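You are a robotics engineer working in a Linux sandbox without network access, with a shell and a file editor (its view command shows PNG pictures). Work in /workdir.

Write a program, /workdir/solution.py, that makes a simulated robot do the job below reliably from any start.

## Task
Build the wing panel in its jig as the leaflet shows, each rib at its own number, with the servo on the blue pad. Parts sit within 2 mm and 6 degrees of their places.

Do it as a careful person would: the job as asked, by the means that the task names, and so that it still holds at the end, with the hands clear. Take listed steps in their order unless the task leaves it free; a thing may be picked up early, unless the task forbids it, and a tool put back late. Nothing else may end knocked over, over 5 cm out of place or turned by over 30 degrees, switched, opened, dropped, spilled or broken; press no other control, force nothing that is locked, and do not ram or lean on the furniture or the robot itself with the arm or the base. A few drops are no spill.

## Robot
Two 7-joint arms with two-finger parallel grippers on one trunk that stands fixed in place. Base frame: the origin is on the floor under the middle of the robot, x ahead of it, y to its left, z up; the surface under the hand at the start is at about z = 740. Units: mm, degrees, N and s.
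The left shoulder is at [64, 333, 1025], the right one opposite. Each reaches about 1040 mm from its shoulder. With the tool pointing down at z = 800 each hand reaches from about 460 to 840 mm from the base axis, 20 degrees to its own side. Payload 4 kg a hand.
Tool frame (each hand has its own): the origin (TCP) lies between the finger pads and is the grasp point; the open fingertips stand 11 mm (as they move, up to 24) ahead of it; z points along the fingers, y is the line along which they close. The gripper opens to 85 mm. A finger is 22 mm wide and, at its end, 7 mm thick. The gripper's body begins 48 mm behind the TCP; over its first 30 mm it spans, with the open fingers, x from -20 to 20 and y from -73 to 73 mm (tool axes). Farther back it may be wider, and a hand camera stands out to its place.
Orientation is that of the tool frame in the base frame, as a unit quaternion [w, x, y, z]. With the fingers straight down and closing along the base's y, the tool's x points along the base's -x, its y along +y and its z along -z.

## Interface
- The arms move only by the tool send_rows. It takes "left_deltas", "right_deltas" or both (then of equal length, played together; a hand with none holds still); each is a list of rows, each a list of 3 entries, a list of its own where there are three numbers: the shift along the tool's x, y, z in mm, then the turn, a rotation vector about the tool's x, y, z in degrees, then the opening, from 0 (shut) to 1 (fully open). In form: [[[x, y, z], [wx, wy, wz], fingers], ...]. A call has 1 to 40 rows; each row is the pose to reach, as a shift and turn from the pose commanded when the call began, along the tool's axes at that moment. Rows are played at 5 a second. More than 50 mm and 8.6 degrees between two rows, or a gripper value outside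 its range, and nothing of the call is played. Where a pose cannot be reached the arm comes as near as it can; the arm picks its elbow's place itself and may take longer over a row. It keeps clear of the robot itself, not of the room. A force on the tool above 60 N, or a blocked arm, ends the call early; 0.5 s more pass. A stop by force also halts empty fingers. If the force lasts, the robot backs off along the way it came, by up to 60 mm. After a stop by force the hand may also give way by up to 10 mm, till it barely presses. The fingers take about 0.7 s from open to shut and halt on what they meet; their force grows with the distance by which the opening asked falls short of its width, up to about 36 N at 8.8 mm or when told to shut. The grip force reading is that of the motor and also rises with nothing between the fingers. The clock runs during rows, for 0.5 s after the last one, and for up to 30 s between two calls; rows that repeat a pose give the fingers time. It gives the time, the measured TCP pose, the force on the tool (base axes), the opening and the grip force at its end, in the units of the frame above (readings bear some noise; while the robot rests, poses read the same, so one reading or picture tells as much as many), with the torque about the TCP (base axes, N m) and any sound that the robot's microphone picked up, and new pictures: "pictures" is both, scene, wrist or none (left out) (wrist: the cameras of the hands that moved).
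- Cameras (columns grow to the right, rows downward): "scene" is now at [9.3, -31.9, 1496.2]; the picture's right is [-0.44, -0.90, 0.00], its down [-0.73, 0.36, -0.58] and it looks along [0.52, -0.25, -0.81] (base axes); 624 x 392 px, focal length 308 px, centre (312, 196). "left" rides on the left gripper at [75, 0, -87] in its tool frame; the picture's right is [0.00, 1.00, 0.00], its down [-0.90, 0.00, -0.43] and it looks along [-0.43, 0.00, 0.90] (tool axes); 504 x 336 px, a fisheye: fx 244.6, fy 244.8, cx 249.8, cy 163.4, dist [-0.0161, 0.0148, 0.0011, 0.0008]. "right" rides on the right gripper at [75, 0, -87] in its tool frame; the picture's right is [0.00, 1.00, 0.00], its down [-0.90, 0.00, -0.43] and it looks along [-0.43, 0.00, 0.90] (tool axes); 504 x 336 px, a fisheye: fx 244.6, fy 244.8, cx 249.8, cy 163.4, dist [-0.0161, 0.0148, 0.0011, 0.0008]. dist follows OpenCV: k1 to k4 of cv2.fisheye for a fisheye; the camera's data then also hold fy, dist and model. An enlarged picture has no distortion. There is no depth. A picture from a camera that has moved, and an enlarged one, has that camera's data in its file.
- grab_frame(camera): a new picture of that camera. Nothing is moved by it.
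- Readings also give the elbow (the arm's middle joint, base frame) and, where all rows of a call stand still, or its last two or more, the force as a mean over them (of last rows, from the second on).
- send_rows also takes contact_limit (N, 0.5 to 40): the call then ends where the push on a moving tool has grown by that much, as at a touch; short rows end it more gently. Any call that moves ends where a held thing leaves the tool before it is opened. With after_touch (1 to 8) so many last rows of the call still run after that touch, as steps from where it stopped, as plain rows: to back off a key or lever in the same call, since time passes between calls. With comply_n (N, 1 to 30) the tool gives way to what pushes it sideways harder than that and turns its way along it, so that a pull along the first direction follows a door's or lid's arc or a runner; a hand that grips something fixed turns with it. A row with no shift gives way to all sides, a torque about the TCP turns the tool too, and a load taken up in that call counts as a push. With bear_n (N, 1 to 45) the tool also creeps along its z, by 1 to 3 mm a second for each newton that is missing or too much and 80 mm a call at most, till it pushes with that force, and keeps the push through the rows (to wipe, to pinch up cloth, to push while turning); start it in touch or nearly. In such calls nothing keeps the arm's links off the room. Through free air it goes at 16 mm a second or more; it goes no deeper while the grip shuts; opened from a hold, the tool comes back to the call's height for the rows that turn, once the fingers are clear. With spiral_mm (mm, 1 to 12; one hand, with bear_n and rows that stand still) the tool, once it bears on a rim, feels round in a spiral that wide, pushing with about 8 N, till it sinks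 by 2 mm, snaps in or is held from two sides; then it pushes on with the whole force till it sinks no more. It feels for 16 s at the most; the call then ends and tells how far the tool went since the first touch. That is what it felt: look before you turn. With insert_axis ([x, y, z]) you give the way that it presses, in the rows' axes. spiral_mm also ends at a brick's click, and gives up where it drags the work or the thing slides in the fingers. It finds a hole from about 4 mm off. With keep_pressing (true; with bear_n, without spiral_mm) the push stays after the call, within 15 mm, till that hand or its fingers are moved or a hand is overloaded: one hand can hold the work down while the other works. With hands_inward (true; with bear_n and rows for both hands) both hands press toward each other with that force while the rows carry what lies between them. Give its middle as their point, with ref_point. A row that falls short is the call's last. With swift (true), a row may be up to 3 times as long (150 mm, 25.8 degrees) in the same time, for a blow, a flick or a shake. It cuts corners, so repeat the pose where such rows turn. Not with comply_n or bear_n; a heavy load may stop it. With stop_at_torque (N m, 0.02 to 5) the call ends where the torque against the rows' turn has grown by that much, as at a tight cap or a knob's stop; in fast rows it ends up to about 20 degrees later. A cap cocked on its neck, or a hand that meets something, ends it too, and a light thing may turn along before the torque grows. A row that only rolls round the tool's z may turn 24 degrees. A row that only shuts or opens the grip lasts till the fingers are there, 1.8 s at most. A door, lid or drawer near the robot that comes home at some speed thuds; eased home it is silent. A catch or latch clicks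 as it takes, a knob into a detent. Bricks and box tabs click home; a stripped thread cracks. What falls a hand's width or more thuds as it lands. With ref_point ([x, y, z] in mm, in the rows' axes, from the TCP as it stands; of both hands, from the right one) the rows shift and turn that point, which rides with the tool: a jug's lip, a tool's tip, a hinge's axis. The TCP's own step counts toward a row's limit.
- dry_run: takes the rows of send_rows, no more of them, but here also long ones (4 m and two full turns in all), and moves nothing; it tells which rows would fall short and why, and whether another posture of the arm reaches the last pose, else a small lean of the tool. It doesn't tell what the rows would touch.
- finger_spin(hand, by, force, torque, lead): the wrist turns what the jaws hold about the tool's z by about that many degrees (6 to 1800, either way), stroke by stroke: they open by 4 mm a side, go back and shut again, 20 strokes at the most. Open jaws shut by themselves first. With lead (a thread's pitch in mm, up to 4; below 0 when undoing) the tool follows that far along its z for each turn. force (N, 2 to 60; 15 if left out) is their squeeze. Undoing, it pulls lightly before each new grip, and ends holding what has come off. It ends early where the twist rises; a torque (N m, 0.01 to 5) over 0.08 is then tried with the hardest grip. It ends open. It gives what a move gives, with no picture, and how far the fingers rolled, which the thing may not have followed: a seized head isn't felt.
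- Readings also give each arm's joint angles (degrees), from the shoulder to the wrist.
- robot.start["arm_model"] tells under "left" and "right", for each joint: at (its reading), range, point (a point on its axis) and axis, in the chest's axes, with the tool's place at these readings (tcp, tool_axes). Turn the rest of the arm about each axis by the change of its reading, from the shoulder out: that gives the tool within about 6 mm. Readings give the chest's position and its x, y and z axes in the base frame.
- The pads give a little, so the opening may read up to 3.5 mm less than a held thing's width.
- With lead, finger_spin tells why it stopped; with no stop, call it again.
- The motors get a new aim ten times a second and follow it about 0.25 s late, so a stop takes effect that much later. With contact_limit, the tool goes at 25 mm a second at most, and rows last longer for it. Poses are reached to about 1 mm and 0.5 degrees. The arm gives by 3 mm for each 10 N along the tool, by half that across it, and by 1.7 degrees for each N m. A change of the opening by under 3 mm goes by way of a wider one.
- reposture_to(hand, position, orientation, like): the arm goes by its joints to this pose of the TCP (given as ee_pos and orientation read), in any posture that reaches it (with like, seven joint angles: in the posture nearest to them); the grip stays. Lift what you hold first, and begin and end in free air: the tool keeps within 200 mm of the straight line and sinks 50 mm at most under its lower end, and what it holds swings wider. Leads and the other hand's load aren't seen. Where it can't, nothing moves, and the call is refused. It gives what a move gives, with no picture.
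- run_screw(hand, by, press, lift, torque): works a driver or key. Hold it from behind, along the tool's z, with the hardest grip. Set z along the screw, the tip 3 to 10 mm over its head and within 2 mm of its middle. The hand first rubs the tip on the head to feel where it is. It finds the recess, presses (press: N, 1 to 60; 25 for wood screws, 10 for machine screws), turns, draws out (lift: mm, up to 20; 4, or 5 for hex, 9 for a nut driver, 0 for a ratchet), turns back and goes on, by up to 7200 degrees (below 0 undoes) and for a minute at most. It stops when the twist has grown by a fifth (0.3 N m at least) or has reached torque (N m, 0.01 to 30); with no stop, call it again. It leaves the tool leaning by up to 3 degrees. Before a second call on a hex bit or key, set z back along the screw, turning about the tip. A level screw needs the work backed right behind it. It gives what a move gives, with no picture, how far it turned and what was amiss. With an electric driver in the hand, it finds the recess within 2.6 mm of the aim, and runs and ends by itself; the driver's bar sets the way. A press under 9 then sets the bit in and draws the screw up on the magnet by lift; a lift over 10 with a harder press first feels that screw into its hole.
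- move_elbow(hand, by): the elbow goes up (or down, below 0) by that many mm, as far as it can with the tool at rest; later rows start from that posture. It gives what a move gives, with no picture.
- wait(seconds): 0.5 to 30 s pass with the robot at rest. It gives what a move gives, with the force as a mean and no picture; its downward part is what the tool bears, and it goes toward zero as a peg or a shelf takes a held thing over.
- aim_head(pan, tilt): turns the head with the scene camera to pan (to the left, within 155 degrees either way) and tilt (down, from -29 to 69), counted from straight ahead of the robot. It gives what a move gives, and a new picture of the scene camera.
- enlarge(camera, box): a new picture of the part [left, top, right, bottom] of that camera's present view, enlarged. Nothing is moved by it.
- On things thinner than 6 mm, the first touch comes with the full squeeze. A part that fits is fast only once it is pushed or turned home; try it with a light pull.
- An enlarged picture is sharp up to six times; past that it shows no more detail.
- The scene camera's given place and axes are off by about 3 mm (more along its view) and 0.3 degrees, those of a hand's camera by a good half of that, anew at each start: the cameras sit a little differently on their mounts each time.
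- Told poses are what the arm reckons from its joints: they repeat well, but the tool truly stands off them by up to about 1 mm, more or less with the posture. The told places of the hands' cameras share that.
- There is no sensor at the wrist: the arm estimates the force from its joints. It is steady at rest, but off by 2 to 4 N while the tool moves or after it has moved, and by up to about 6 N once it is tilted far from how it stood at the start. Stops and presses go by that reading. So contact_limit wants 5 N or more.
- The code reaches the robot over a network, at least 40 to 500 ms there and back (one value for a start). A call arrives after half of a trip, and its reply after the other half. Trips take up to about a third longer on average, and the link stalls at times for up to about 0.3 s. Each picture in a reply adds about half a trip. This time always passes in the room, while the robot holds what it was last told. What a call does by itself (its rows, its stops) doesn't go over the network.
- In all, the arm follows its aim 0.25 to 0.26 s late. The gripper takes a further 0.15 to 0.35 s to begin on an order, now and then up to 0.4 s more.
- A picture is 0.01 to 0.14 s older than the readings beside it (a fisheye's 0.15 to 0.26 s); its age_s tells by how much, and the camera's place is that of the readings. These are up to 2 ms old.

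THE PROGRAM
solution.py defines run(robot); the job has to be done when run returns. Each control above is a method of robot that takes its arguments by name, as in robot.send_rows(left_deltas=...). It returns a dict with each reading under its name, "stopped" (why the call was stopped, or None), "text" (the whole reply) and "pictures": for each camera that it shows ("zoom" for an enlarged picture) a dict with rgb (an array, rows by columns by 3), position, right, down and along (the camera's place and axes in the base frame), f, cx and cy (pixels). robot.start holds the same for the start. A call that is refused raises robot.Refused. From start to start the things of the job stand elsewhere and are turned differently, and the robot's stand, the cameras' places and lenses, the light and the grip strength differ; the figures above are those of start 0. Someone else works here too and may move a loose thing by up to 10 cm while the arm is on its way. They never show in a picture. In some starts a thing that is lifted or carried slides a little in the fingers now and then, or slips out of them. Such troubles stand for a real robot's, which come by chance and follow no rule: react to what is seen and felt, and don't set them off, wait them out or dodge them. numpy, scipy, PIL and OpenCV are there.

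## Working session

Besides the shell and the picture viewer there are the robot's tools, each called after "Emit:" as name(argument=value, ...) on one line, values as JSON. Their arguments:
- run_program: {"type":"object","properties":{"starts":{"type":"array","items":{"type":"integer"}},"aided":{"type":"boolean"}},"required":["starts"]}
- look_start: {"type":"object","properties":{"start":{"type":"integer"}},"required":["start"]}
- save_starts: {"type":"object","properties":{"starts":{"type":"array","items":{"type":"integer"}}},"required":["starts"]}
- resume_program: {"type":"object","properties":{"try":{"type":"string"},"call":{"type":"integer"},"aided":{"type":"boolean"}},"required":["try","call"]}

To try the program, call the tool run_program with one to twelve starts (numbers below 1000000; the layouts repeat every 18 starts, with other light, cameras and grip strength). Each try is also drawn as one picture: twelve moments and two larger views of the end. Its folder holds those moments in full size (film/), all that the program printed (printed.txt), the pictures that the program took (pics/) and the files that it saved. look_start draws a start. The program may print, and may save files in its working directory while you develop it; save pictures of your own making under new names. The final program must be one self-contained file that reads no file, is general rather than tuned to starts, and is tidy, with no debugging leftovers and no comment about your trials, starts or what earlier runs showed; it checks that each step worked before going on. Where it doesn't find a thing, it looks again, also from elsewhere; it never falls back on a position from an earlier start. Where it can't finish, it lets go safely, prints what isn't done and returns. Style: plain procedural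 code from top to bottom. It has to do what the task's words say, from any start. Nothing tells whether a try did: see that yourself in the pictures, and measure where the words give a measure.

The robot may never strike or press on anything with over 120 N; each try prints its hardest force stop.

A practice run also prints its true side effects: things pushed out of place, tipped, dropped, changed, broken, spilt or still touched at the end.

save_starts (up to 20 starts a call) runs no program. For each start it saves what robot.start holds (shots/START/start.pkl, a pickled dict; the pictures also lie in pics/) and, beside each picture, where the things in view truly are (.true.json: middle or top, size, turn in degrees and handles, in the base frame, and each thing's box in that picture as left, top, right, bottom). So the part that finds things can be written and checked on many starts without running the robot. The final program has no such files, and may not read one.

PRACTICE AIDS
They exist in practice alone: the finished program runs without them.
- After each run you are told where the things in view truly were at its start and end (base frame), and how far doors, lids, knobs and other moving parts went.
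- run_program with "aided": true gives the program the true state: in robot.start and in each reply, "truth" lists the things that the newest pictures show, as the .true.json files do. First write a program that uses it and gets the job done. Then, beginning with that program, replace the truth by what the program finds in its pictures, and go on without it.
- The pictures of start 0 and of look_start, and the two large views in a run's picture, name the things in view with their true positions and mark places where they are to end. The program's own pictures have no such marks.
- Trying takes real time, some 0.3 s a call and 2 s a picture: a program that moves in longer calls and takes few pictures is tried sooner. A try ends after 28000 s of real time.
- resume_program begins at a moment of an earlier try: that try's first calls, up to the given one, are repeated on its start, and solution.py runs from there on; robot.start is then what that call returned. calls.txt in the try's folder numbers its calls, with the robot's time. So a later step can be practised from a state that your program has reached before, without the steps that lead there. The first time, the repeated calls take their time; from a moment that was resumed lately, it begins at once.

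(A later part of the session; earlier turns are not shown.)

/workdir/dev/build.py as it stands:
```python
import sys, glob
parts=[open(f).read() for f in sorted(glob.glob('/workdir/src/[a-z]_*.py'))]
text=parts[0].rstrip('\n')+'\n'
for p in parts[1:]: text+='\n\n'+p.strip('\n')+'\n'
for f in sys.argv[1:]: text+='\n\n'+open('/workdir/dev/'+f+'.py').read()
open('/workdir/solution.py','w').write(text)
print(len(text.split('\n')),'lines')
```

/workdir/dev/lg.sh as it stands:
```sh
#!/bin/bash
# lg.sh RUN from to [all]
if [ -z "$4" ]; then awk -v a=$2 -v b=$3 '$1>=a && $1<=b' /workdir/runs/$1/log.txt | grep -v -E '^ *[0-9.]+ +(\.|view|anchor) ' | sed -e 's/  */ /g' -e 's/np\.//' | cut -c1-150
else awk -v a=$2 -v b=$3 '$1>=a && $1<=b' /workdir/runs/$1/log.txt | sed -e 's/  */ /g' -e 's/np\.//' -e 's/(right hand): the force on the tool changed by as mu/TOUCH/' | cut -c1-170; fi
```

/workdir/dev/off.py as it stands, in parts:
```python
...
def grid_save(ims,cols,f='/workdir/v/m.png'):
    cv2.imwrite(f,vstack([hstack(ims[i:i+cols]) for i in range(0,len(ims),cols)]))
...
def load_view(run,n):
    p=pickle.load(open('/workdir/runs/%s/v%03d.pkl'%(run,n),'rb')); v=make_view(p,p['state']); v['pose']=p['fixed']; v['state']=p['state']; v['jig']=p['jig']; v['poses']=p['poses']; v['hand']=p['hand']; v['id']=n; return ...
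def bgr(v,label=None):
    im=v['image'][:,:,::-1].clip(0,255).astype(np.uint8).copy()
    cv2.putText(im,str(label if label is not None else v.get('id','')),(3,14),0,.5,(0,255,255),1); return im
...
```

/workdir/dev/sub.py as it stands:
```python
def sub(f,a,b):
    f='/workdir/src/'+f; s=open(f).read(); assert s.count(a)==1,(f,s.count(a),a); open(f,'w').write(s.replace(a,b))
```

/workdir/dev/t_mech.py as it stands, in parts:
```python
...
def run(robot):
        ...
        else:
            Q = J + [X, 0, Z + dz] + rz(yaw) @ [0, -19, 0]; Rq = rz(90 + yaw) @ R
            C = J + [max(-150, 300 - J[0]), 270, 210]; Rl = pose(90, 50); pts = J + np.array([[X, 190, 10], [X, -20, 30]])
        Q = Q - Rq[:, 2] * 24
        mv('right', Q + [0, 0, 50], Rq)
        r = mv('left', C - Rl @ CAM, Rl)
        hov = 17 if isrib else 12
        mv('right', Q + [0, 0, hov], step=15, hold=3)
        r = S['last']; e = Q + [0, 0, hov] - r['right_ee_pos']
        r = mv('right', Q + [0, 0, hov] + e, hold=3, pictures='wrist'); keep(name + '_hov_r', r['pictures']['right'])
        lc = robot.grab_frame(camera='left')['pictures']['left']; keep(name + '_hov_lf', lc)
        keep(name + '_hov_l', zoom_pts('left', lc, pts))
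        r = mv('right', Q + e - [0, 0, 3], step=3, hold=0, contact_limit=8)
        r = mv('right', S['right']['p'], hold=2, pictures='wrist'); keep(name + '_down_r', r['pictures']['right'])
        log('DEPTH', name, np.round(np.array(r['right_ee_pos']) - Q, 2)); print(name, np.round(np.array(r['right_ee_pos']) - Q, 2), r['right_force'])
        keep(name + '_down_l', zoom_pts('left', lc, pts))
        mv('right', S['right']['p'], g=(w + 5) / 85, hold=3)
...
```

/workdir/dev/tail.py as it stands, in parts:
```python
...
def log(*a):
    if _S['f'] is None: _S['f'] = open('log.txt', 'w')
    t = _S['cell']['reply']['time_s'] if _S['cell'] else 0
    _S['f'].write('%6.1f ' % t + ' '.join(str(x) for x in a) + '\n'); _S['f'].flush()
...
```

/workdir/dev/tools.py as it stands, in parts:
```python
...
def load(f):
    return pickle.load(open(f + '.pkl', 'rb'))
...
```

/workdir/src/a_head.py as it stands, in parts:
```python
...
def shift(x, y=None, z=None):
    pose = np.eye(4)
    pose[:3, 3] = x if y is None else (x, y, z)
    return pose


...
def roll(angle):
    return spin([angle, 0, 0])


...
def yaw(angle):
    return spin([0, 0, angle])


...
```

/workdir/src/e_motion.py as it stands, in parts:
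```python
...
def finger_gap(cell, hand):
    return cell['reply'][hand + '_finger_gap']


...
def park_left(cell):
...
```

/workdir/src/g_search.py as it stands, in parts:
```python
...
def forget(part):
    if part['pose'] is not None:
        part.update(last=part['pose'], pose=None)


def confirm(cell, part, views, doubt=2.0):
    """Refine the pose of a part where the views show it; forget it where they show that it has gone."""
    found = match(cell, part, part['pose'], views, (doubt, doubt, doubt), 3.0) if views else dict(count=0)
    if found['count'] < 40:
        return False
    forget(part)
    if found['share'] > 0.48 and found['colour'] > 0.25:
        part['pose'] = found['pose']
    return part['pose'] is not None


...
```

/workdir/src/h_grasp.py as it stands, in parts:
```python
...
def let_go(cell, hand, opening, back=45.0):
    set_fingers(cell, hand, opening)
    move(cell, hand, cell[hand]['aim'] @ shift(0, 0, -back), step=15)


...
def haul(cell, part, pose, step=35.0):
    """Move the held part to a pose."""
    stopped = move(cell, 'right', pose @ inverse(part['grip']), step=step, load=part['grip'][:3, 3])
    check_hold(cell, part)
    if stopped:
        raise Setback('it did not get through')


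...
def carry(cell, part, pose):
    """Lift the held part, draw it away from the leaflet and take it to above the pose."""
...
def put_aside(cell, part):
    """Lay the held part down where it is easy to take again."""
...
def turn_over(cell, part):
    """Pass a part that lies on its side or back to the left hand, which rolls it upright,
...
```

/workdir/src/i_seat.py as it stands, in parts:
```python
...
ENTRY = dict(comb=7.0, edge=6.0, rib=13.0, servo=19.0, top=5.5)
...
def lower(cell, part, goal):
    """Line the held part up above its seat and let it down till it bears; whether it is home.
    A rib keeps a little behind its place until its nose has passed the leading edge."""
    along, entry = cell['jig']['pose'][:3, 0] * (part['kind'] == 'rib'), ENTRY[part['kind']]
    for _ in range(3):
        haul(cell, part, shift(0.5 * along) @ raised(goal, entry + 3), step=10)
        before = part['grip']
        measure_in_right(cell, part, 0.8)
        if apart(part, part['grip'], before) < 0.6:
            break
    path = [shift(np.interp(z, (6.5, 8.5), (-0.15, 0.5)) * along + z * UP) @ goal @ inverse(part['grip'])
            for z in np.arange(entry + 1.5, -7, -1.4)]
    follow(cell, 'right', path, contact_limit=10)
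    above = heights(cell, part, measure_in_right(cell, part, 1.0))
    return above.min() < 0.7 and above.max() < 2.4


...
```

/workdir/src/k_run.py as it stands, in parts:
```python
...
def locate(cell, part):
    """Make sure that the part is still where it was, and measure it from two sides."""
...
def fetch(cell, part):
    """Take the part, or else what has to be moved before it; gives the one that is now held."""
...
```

```bash
cd /workdir; for r in 014_start2 014_start13 014_start17 014_start0; do echo == $r; awk '/===== carbon/{f=1} /===== rear/{f=0} f' runs/$r/log.txt | grep -v -E '^ *[0-9.]+ +(\.|anchor) ' | sed -e 's/  */ /g' -e 's/np\.//' | awk '{ if ($2=="view") v=$3; else print $0, "v" v}' | cut -c1-130 | grep -v -E 'grasp|INSTALLED|LOWER'; done
```

```text
== 014_start2
1089.1 ===== carbon spar v
1104.9 confirm carbon spar True 0.87 348 [ 19.8 -364.4 -3.4] y0.0 p-0.0 r1 v259
1129.9 held r 0.89 129 err [ 0.94 -0.13 16.05 -0.22 -0.11 -0.1 ] tip [18.9 -0.1 -3.7] v263
1132.5 held r 0.85 126 err [ 0.17 -0.26 8.36 -0.31 -0.13 -0.15] tip [18.9 -0.2 -3.6] v265
1136.3 held r 0.85 116 err [ 0.85 -0.08 -0.01 -0.08 -0.06 -0.04] tip [19.1 -0.3 -3.8] v267
1140.6 confirm carbon spar True 0.82 263 [ 0.9 -0. 28.4] y90.0 p-0.0 r-0 v269
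1140.6 SEAT carbon spar True [ 0.94 -0.01 -0.1 -0.02 -0.43 0.02] True v269
1140.6 ===== front stringer v269
1159.0 confirm front stringer True 0.88 360 [ 48.2 -526.4 -24.4] y0.7 p-0.0 r8 v271
1187.5 held r 0.88 141 err [ 1.71 -0.38 17.01 -0.02 0.2 -0.31] tip [19.4 -0. 0.8] v275
1190.0 held r 0.87 135 err [-0.22 -0.89 8.8 -0.26 -0.21 0.21] tip [19.6 0. 0.5] v277
1193.6 held r 0.87 106 err [-2.06 -0.22 -5.03 -0.02 -0. 0.03] tip [19.6 0. 0.5] v279
1198.2 confirm front stringer True 0.72 226 [-23. -1.1 20.2] y90.0 p-0.1 r8 v281
1198.2 SEAT front stringer True [-0.22 -1.12 -5.82 -0.07 8.24 0.02] False v281
1209.9 confirm front stringer True 0.82 343 [-23.1 0.2 26.6] y90.0 p-0.1 r-1 v283
1230.6 held r 0.88 127 err [ 0.41 -0.29 18.76 0. 0.02 0.01] tip [19.5 -0.1 -2.7] v287
1233.4 held r 0.87 125 err [-0.01 -0.03 8.69 0.01 -0.06 0.02] tip [19.6 -0. -3. ] v289
1236.9 held r 0.88 104 err [-1.74 -0.43 -4.12 -0.12 0.04 0.02] tip [19.6 -0.1 -2.5] v291
1241.5 confirm front stringer True 0.89 259 [-22.8 -0.4 25.8] y90.0 p-0.1 r-3 v293
1241.5 SEAT front stringer True [-0.04 -0.43 -0.17 -0.05 -2.85 0.03] True v293
== 014_start13
 967.9 ===== carbon spar v
 985.4 confirm carbon spar True 0.80 348 [ 20.4 -364.1 -3.2] y0.1 p-0.0 r-0 v198
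1013.5 held r 0.86 127 err [-0.06 0.51 15.57 -0.04 0.2 0.16] tip [18.6 -0. -3.3] v202
1017.0 held r 0.79 126 err [-0.06 -0.22 7.74 -0.02 0.18 0.23] tip [18.7 0.1 -3.2] v204
1021.5 held r 0.85 115 err [ 0.43 -0.2 -0.32 0.01 0.27 0.2 ] tip [18.8 0.3 -3.1] v206
1026.8 confirm carbon spar True 0.81 255 [ 0.3 -0.2 28.4] y90.2 p-0.0 r1 v208
1026.8 SEAT carbon spar True [ 0.3 -0.17 -0.14 -0.03 0.71 0.17] True v208
1026.8 ===== front stringer v208
1044.2 confirm front stringer True 0.84 348 [ 18.4 -393.2 -1.9] y0.1 p-0.1 r0 v210
1072.0 held r 0.88 131 err [-0.33 2.03 16.83 0.11 -0.26 0.13] tip [17.1 -0.3 -0.5] v214
1075.3 held r 0.86 129 err [-0.01 0.18 7.93 0.1 -0.57 0.11] tip [17.3 0.1 -0.7] v216
1079.8 held r 0.87 108 err [-1.91 -0.28 -4.39 -0.09 0.06 0.08] tip [17.2 -0.2 -1. ] v218
1085.4 confirm front stringer True 0.73 224 [-23.2 -0. 20.2] y90.0 p-0.1 r-4 v220
1085.4 SEAT front stringer True [-0.42 -0.03 -5.78 -0.12 -3.94 0.05] False v220
1098.7 confirm front stringer True 0.81 341 [-23. 0. 26.8] y90.0 p0.1 r-1 v222
1126.6 held r 0.87 127 err [ 0.54 -0.54 18.4 0.06 -0.08 -0.1 ] tip [-19.2 0.2 -2.6] v226
1130.3 held r 0.86 125 err [ 0.06 -0.64 8.96 0.04 -0.35 -0.13] tip [-19.4 -0.1 -2.9] v228
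1134.6 held r 0.88 103 err [-1.81 0.5 -4.14 -0.02 -0.14 0.02] tip [-19.4 0.2 -2.7] v230
1140.4 confirm front stringer True 0.72 222 [-22.9 0.2 20.2] y-90.1 p0.2 r4 v232
1140.4 SEAT front stringer True [-0.08 0.15 -5.83 -0.22 -3.75 -0.06] False v232
1153.9 confirm front stringer True 0.82 342 [-22.5 0.8 26.5] y-90.0 p0.0 r3 v234
== 014_start17
 826.6 ===== carbon spar v
 844.8 confirm carbon spar True 0.84 347 [ 110.1 -389.1 -16.2] y-170.4 p0.1 r1 v212
 870.4 held r 0.89 130 err [ 1.05 -0.78 17.01 -0.18 0.09 0.01] tip [-19.9 0.3 -2.2] v216
 872.5 held r 0.86 128 err [ 0.95 0.14 8.84 -0.18 0.08 0.01] tip [-19.8 0.5 -2.3] v218
 875.5 held r 0.84 127 err [ 1.12 -0.03 4.42 -0.31 0.02 0.04] tip [-19.9 0.4 -2.3] v220
 878.8 held r 0.86 128 err [-0.05 -0.12 8.79 0.11 -0.27 0.02] tip [-20.1 0.2 -2.1] v222
 882.3 held r 0.90 115 err [ 0.09 0.13 -0.08 -0.08 0.22 0.01] tip [-20.2 -0.1 -2.3] v224
 886.2 confirm carbon spar True 0.86 271 [ 0.2 0.2 28.3] y-90.0 p0.1 r0 v226
 886.2 SEAT carbon spar True [ 0.17 0.22 -0.21 -0.06 -0.03 0.04] True v226
 886.2 ===== front stringer v226
 905.1 confirm front stringer True 0.77 360 [ 21.6 -541.1 -24.8] y158.0 p-0.1 r5 v228
 929.5 held r 0.93 128 err [-0.41 -1.91 20.17 -0.11 0.23 0.18] tip [-20.3 0. -1.6] v232
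 931.8 held r 0.91 125 err [-0.52 -0.82 8.54 -0.02 0.11 -0.29] tip [-20.6 0. -1.4] v234
 935.0 held r 0.92 110 err [-1.61 -0.14 -3.92 -0.05 0.09 -0.14] tip [-20.7 0.3 -1.8] v236
 939.3 confirm front stringer True 0.75 224 [-22.8 -0.6 20.3] y-90.0 p0.0 r-8 v238
 939.3 SEAT front stringer True [ 0.03 -0.61 -5.7 -0.07 7.75 0. ] False v238
 951.4 confirm front stringer True 0.84 342 [-22.8 0.5 26.3] y-90.0 p0.1 r2 v240
== 014_start0
 973.1 ===== carbon spar v
 991.4 confirm carbon spar True 0.82 348 [ 20.4 -364. -2.9] y0.0 p-0.0 r-1 v213
1018.0 held r 0.89 130 err [ 0.81 0.56 15.11 0.07 0.19 -0.37] tip [18.7 0.2 -2.5] v217
1021.5 held r 0.85 127 err [ 0.49 -0.09 7.7 -0.11 0. -0.1 ] tip [18.8 -0.2 -2.5] v219
1025.7 held r 0.87 115 err [ 0.24 0.38 0.33 -0.16 0.01 -0.14] tip [19. 0.2 -2.6] v221
1030.8 confirm carbon spar True 0.81 259 [ 0.4 0.5 28.6] y89.9 p-0.0 r-0 v223
1030.8 SEAT carbon spar True [ 0.39 0.46 0.14 -0.04 -0.07 -0.06] True v223
1030.8 ===== front stringer v223
1047.7 confirm front stringer True 0.81 348 [ 20.6 -392.9 -3.1] y0.0 p0.0 r4 v225
1074.9 held r 0.90 130 err [ 0.72 0.56 18.09 0.02 -0.21 -0.29] tip [18.5 0.3 -2.3] v229
1078.7 held r 0.89 126 err [ 1.05 0.25 8.52 0.05 -0.4 -0.3 ] tip [18.7 0.2 -2.2] v231
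1083.1 held r 0.89 113 err [-1.35 0.27 -0.51 0.5 0.17 -0.03] tip [18.4 0.6 -3.6] v233
1088.2 confirm front stringer True 0.91 263 [-22.6 0.4 26.2] y90.0 p0.0 r-2 v235
1088.2 SEAT front stringer True [ 0.22 0.43 0.2 0.01 -2.29 0.05] True v235
```

```bash
cd /workdir; bash dev/lg.sh 014_start2 1190 1199 all; python3 - <<'EOF'
exec(open('/workdir/dev/off.py').read())
ims=[bgr(load_view('014_start2',n)) for n in (277,279,281)]
print([i.shape for i in ims])
grid_save([cv2.resize(i,None,fx=620/i.shape[1],fy=620/i.shape[1],interpolation=cv2.INTER_AREA) for i in ims],3)
EOF
```

```text
1190.0 . r 3 [-22.8 16.1 59.1] h90 s8 res [-0.4 -0.6 -0.1 -0.3 -0.2 0.1] F [1.0, -0.7, 0.2] gap 4.1 
1190.0 view 276 right 
1190.0 view 277 left zoom
1190.0 held r 0.87 135 err [-0.22 -0.89 8.8 -0.26 -0.21 0.21] tip [19.6 0. 0.5]
1193.6 . r 10 [-22.8 16.3 44.7] h90 s8 res [-2. -0.3 0.5 0.1 0.2 0.1] F [-3.8, -1.7, 2.7] gap 4.1 
1193.6 view 278 right 
1193.6 view 279 left zoom
1193.6 held r 0.87 106 err [-2.06 -0.22 -5.03 -0.02 -0. 0.03] tip [19.6 0. 0.5]
1193.6 LOWER front stringer True
1196.3 . r 4 [-24.8 16. 45.2] h90 s8 res [-0.1 -0.1 0.2 -0. 0. -0.2] F [1.2, -1.0, -0.6] gap 8.0 
1198.2 . r 6 [-24.5 8.9 94.8] h90 s8 res [ 2. 0.1 -0.5 -0.2 -0.4 -0.1] F [-1.8, -0.2, -0.2] gap 8.0 
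1198.2 view 280 right 
1198.2 view 281 left zoom
1198.2 confirm front stringer True 0.72 226 [-23. -1.1 20.2] y90.0 p-0.1 r8
1198.2 SEAT front stringer True [-0.22 -1.12 -5.82 -0.07 8.24 0.02] False
[(504, 504, 3), (504, 504, 3), (504, 504, 3)]
```

View /workdir/v/m.png

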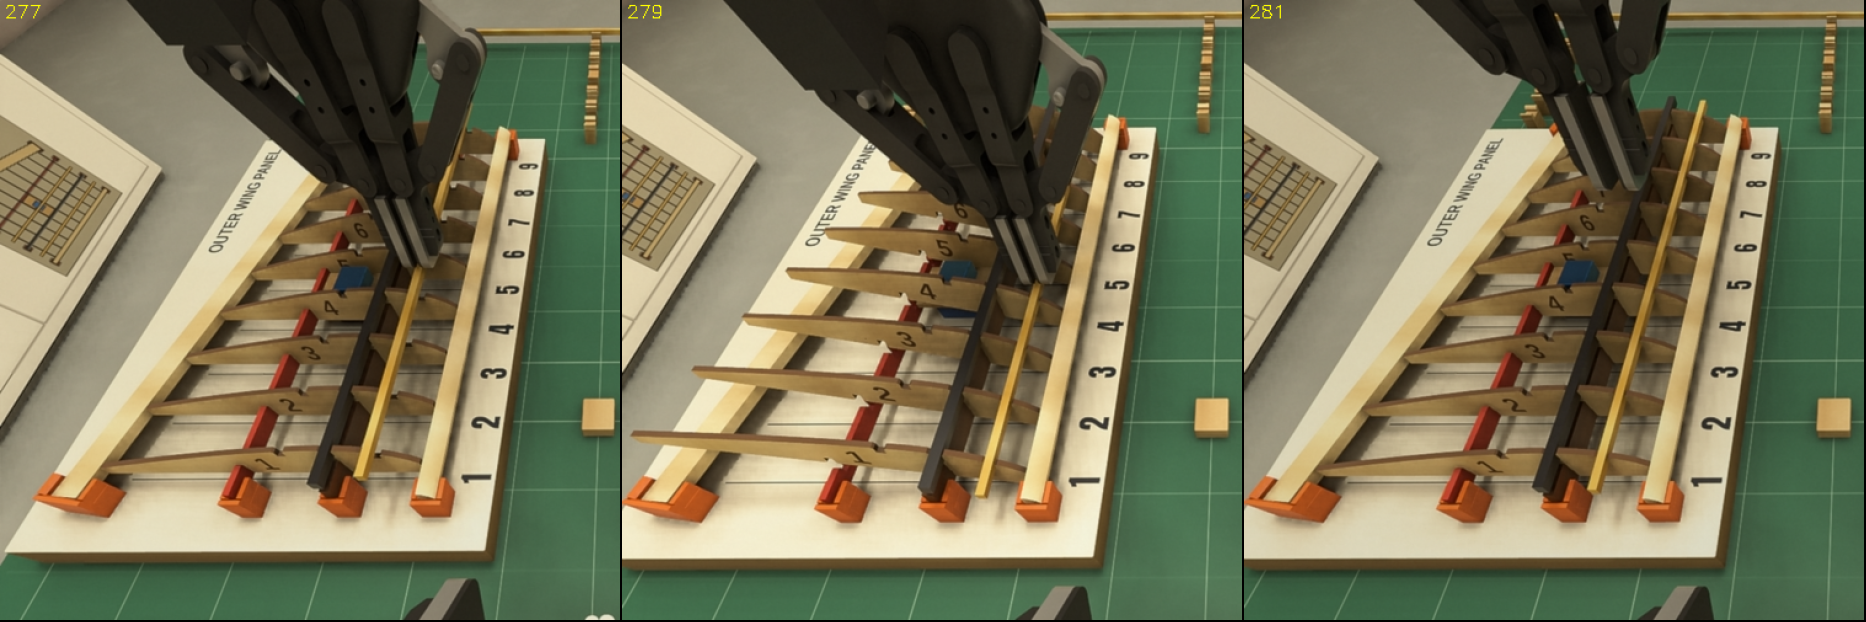

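```bash
cd /workdir; python3 - <<'EOF'
import sys,pickle; sys.path.insert(0,'/workdir/dev')
from sub import sub
sub('i_seat.py','''    A rib keeps a little behind its place until its nose has passed the leading edge."""
    along, entry = cell['jig']['pose'][:3, 0] * (part['kind'] == 'rib'), ENTRY[part['kind']]
''','''    A rib keeps a little behind its place until its nose has passed the leading edge.
    The front stringer is not pressed, since the ribs would tip about the dark comb."""
    along, entry = cell['jig']['pose'][:3, 0] * (part['kind'] == 'rib'), ENTRY[part['kind']]
    deepest = 0.0 if part['name'] == 'front stringer' else -6.0
''')
sub('i_seat.py',"for z in np.arange(entry + 1.5, -7, -1.4)]","for z in np.linspace(entry + 1.5, deepest, int((entry - deepest) / 1.4) + 2)]")
sub('g_search.py',"if found['share'] > 0.48 and found['colour'] > 0.25:","if found['colour'] > 0.1 and found['share'] + min(found['colour'], 0.4) / 2 > 0.66:")
for s in (0,3,6,14):
    d=pickle.load(open('shots/%d/start.pkl'%s,'rb')); print(s,d['right_ee_pos'],d['left_ee_pos'])
EOF
cat > dev/tip.py <<'EOF'
# ---- development: tip parts over on purpose
import os
_PLAN = {}
_advance0 = advance
def advance(cell, part):
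    key = tuple(int(round(x)) for x in cell['robot'].start['right_ee_pos'])
    plan = _PLAN.get(key)
    if plan is None: return _advance0(cell, part)
    if part['name'] == plan['stop']: raise KeyboardInterrupt
    how = plan.pop(part['name'], None)
    if how is None: return _advance0(cell, part)
    log('INJECT', part['name'], how)
    park_left(cell); locate(cell, part); fetch(cell, part)
    if how == 'flip':
        part['grip'] = part['grip'] @ roll(180) @ yaw(180)
        turn_over(cell, part); put_aside(cell, part); forget(part); return
    x, y, z, hd, angle = how
    pose = cell['jig']['pose'] @ shift(x, y, z) @ yaw(hd) @ roll(angle)
    carry(cell, part, pose); haul(cell, part, pose, step=10)
    part['grip'] = None
    let_go(cell, 'right', finger_gap(cell, 'right') + 14)
_run0 = run
def run(robot):
    print(os.getcwd())
    try: _run0(robot)
    except KeyboardInterrupt: print('test over')
EOF
```

```text
0 [436.6, -450.0, 1076.1] [373.1, -47.5, 1059.1]
3 [533.5, -552.3, 991.8] [538.5, -75.6, 1009.6]
6 [406.8, -557.6, 1098.8] [376.4, -2.6, 1013.7]
14 [429.4, -498.4, 1099.0] [376.2, -5.4, 1048.9]
```

```bash
cd /workdir; python3 - <<'EOF'
s=open('dev/tip.py').read()
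s=s.replace("_PLAN = {}","""_PLAN = {(534, -552, 992): {'dark comb': (0, -520, 0, 0, 45), 'trailing edge': 'flip', 'rib 1': (20, -520, 0, 10, 40), 'stop': 'rib 3'},
 (407, -558, 1099): {'red comb': (10, -215, 22, 0, 40), 'leading edge': (-20, -640, 8, 0, -50), 'rib 2': (30, 60, 50, 0, 40), 'stop': 'rib 4'},
 (429, -498, 1099): {'rib 1': (20, -60, 48, 0, -40), 'rib 3': (40, 130, 55, 0, 0), 'rib 4': (0, 220, 28, 0, -40), 'stop': 'rib 6'}}""")
open('dev/tip.py','w').write(s)
EOF
python3 -c "print(round(533.5))"; python3 dev/build.py tail tip; python3 -m pyflakes solution.py 2>/dev/null | head; python3 -c "
import ast,builtins,sys
src=open('/workdir/solution.py').read(); t=ast.parse(src)
import symtable
g=set(dir(builtins)); exec(compile(src,'s','exec'),ns:={}); g|=set(ns)
def walk(s):
    for y in s.get_symbols():
        if y.is_global() and y.is_referenced() and y.get_name() not in g: print('undefined',y.get_name(),'in',s.get_name())
    for c in s.get_children(): walk(c)
walk(symtable.symtable(src,'s','exec'))
"
```

```text
534
1754 lines
undefined turn in top
undefined angle in top
```

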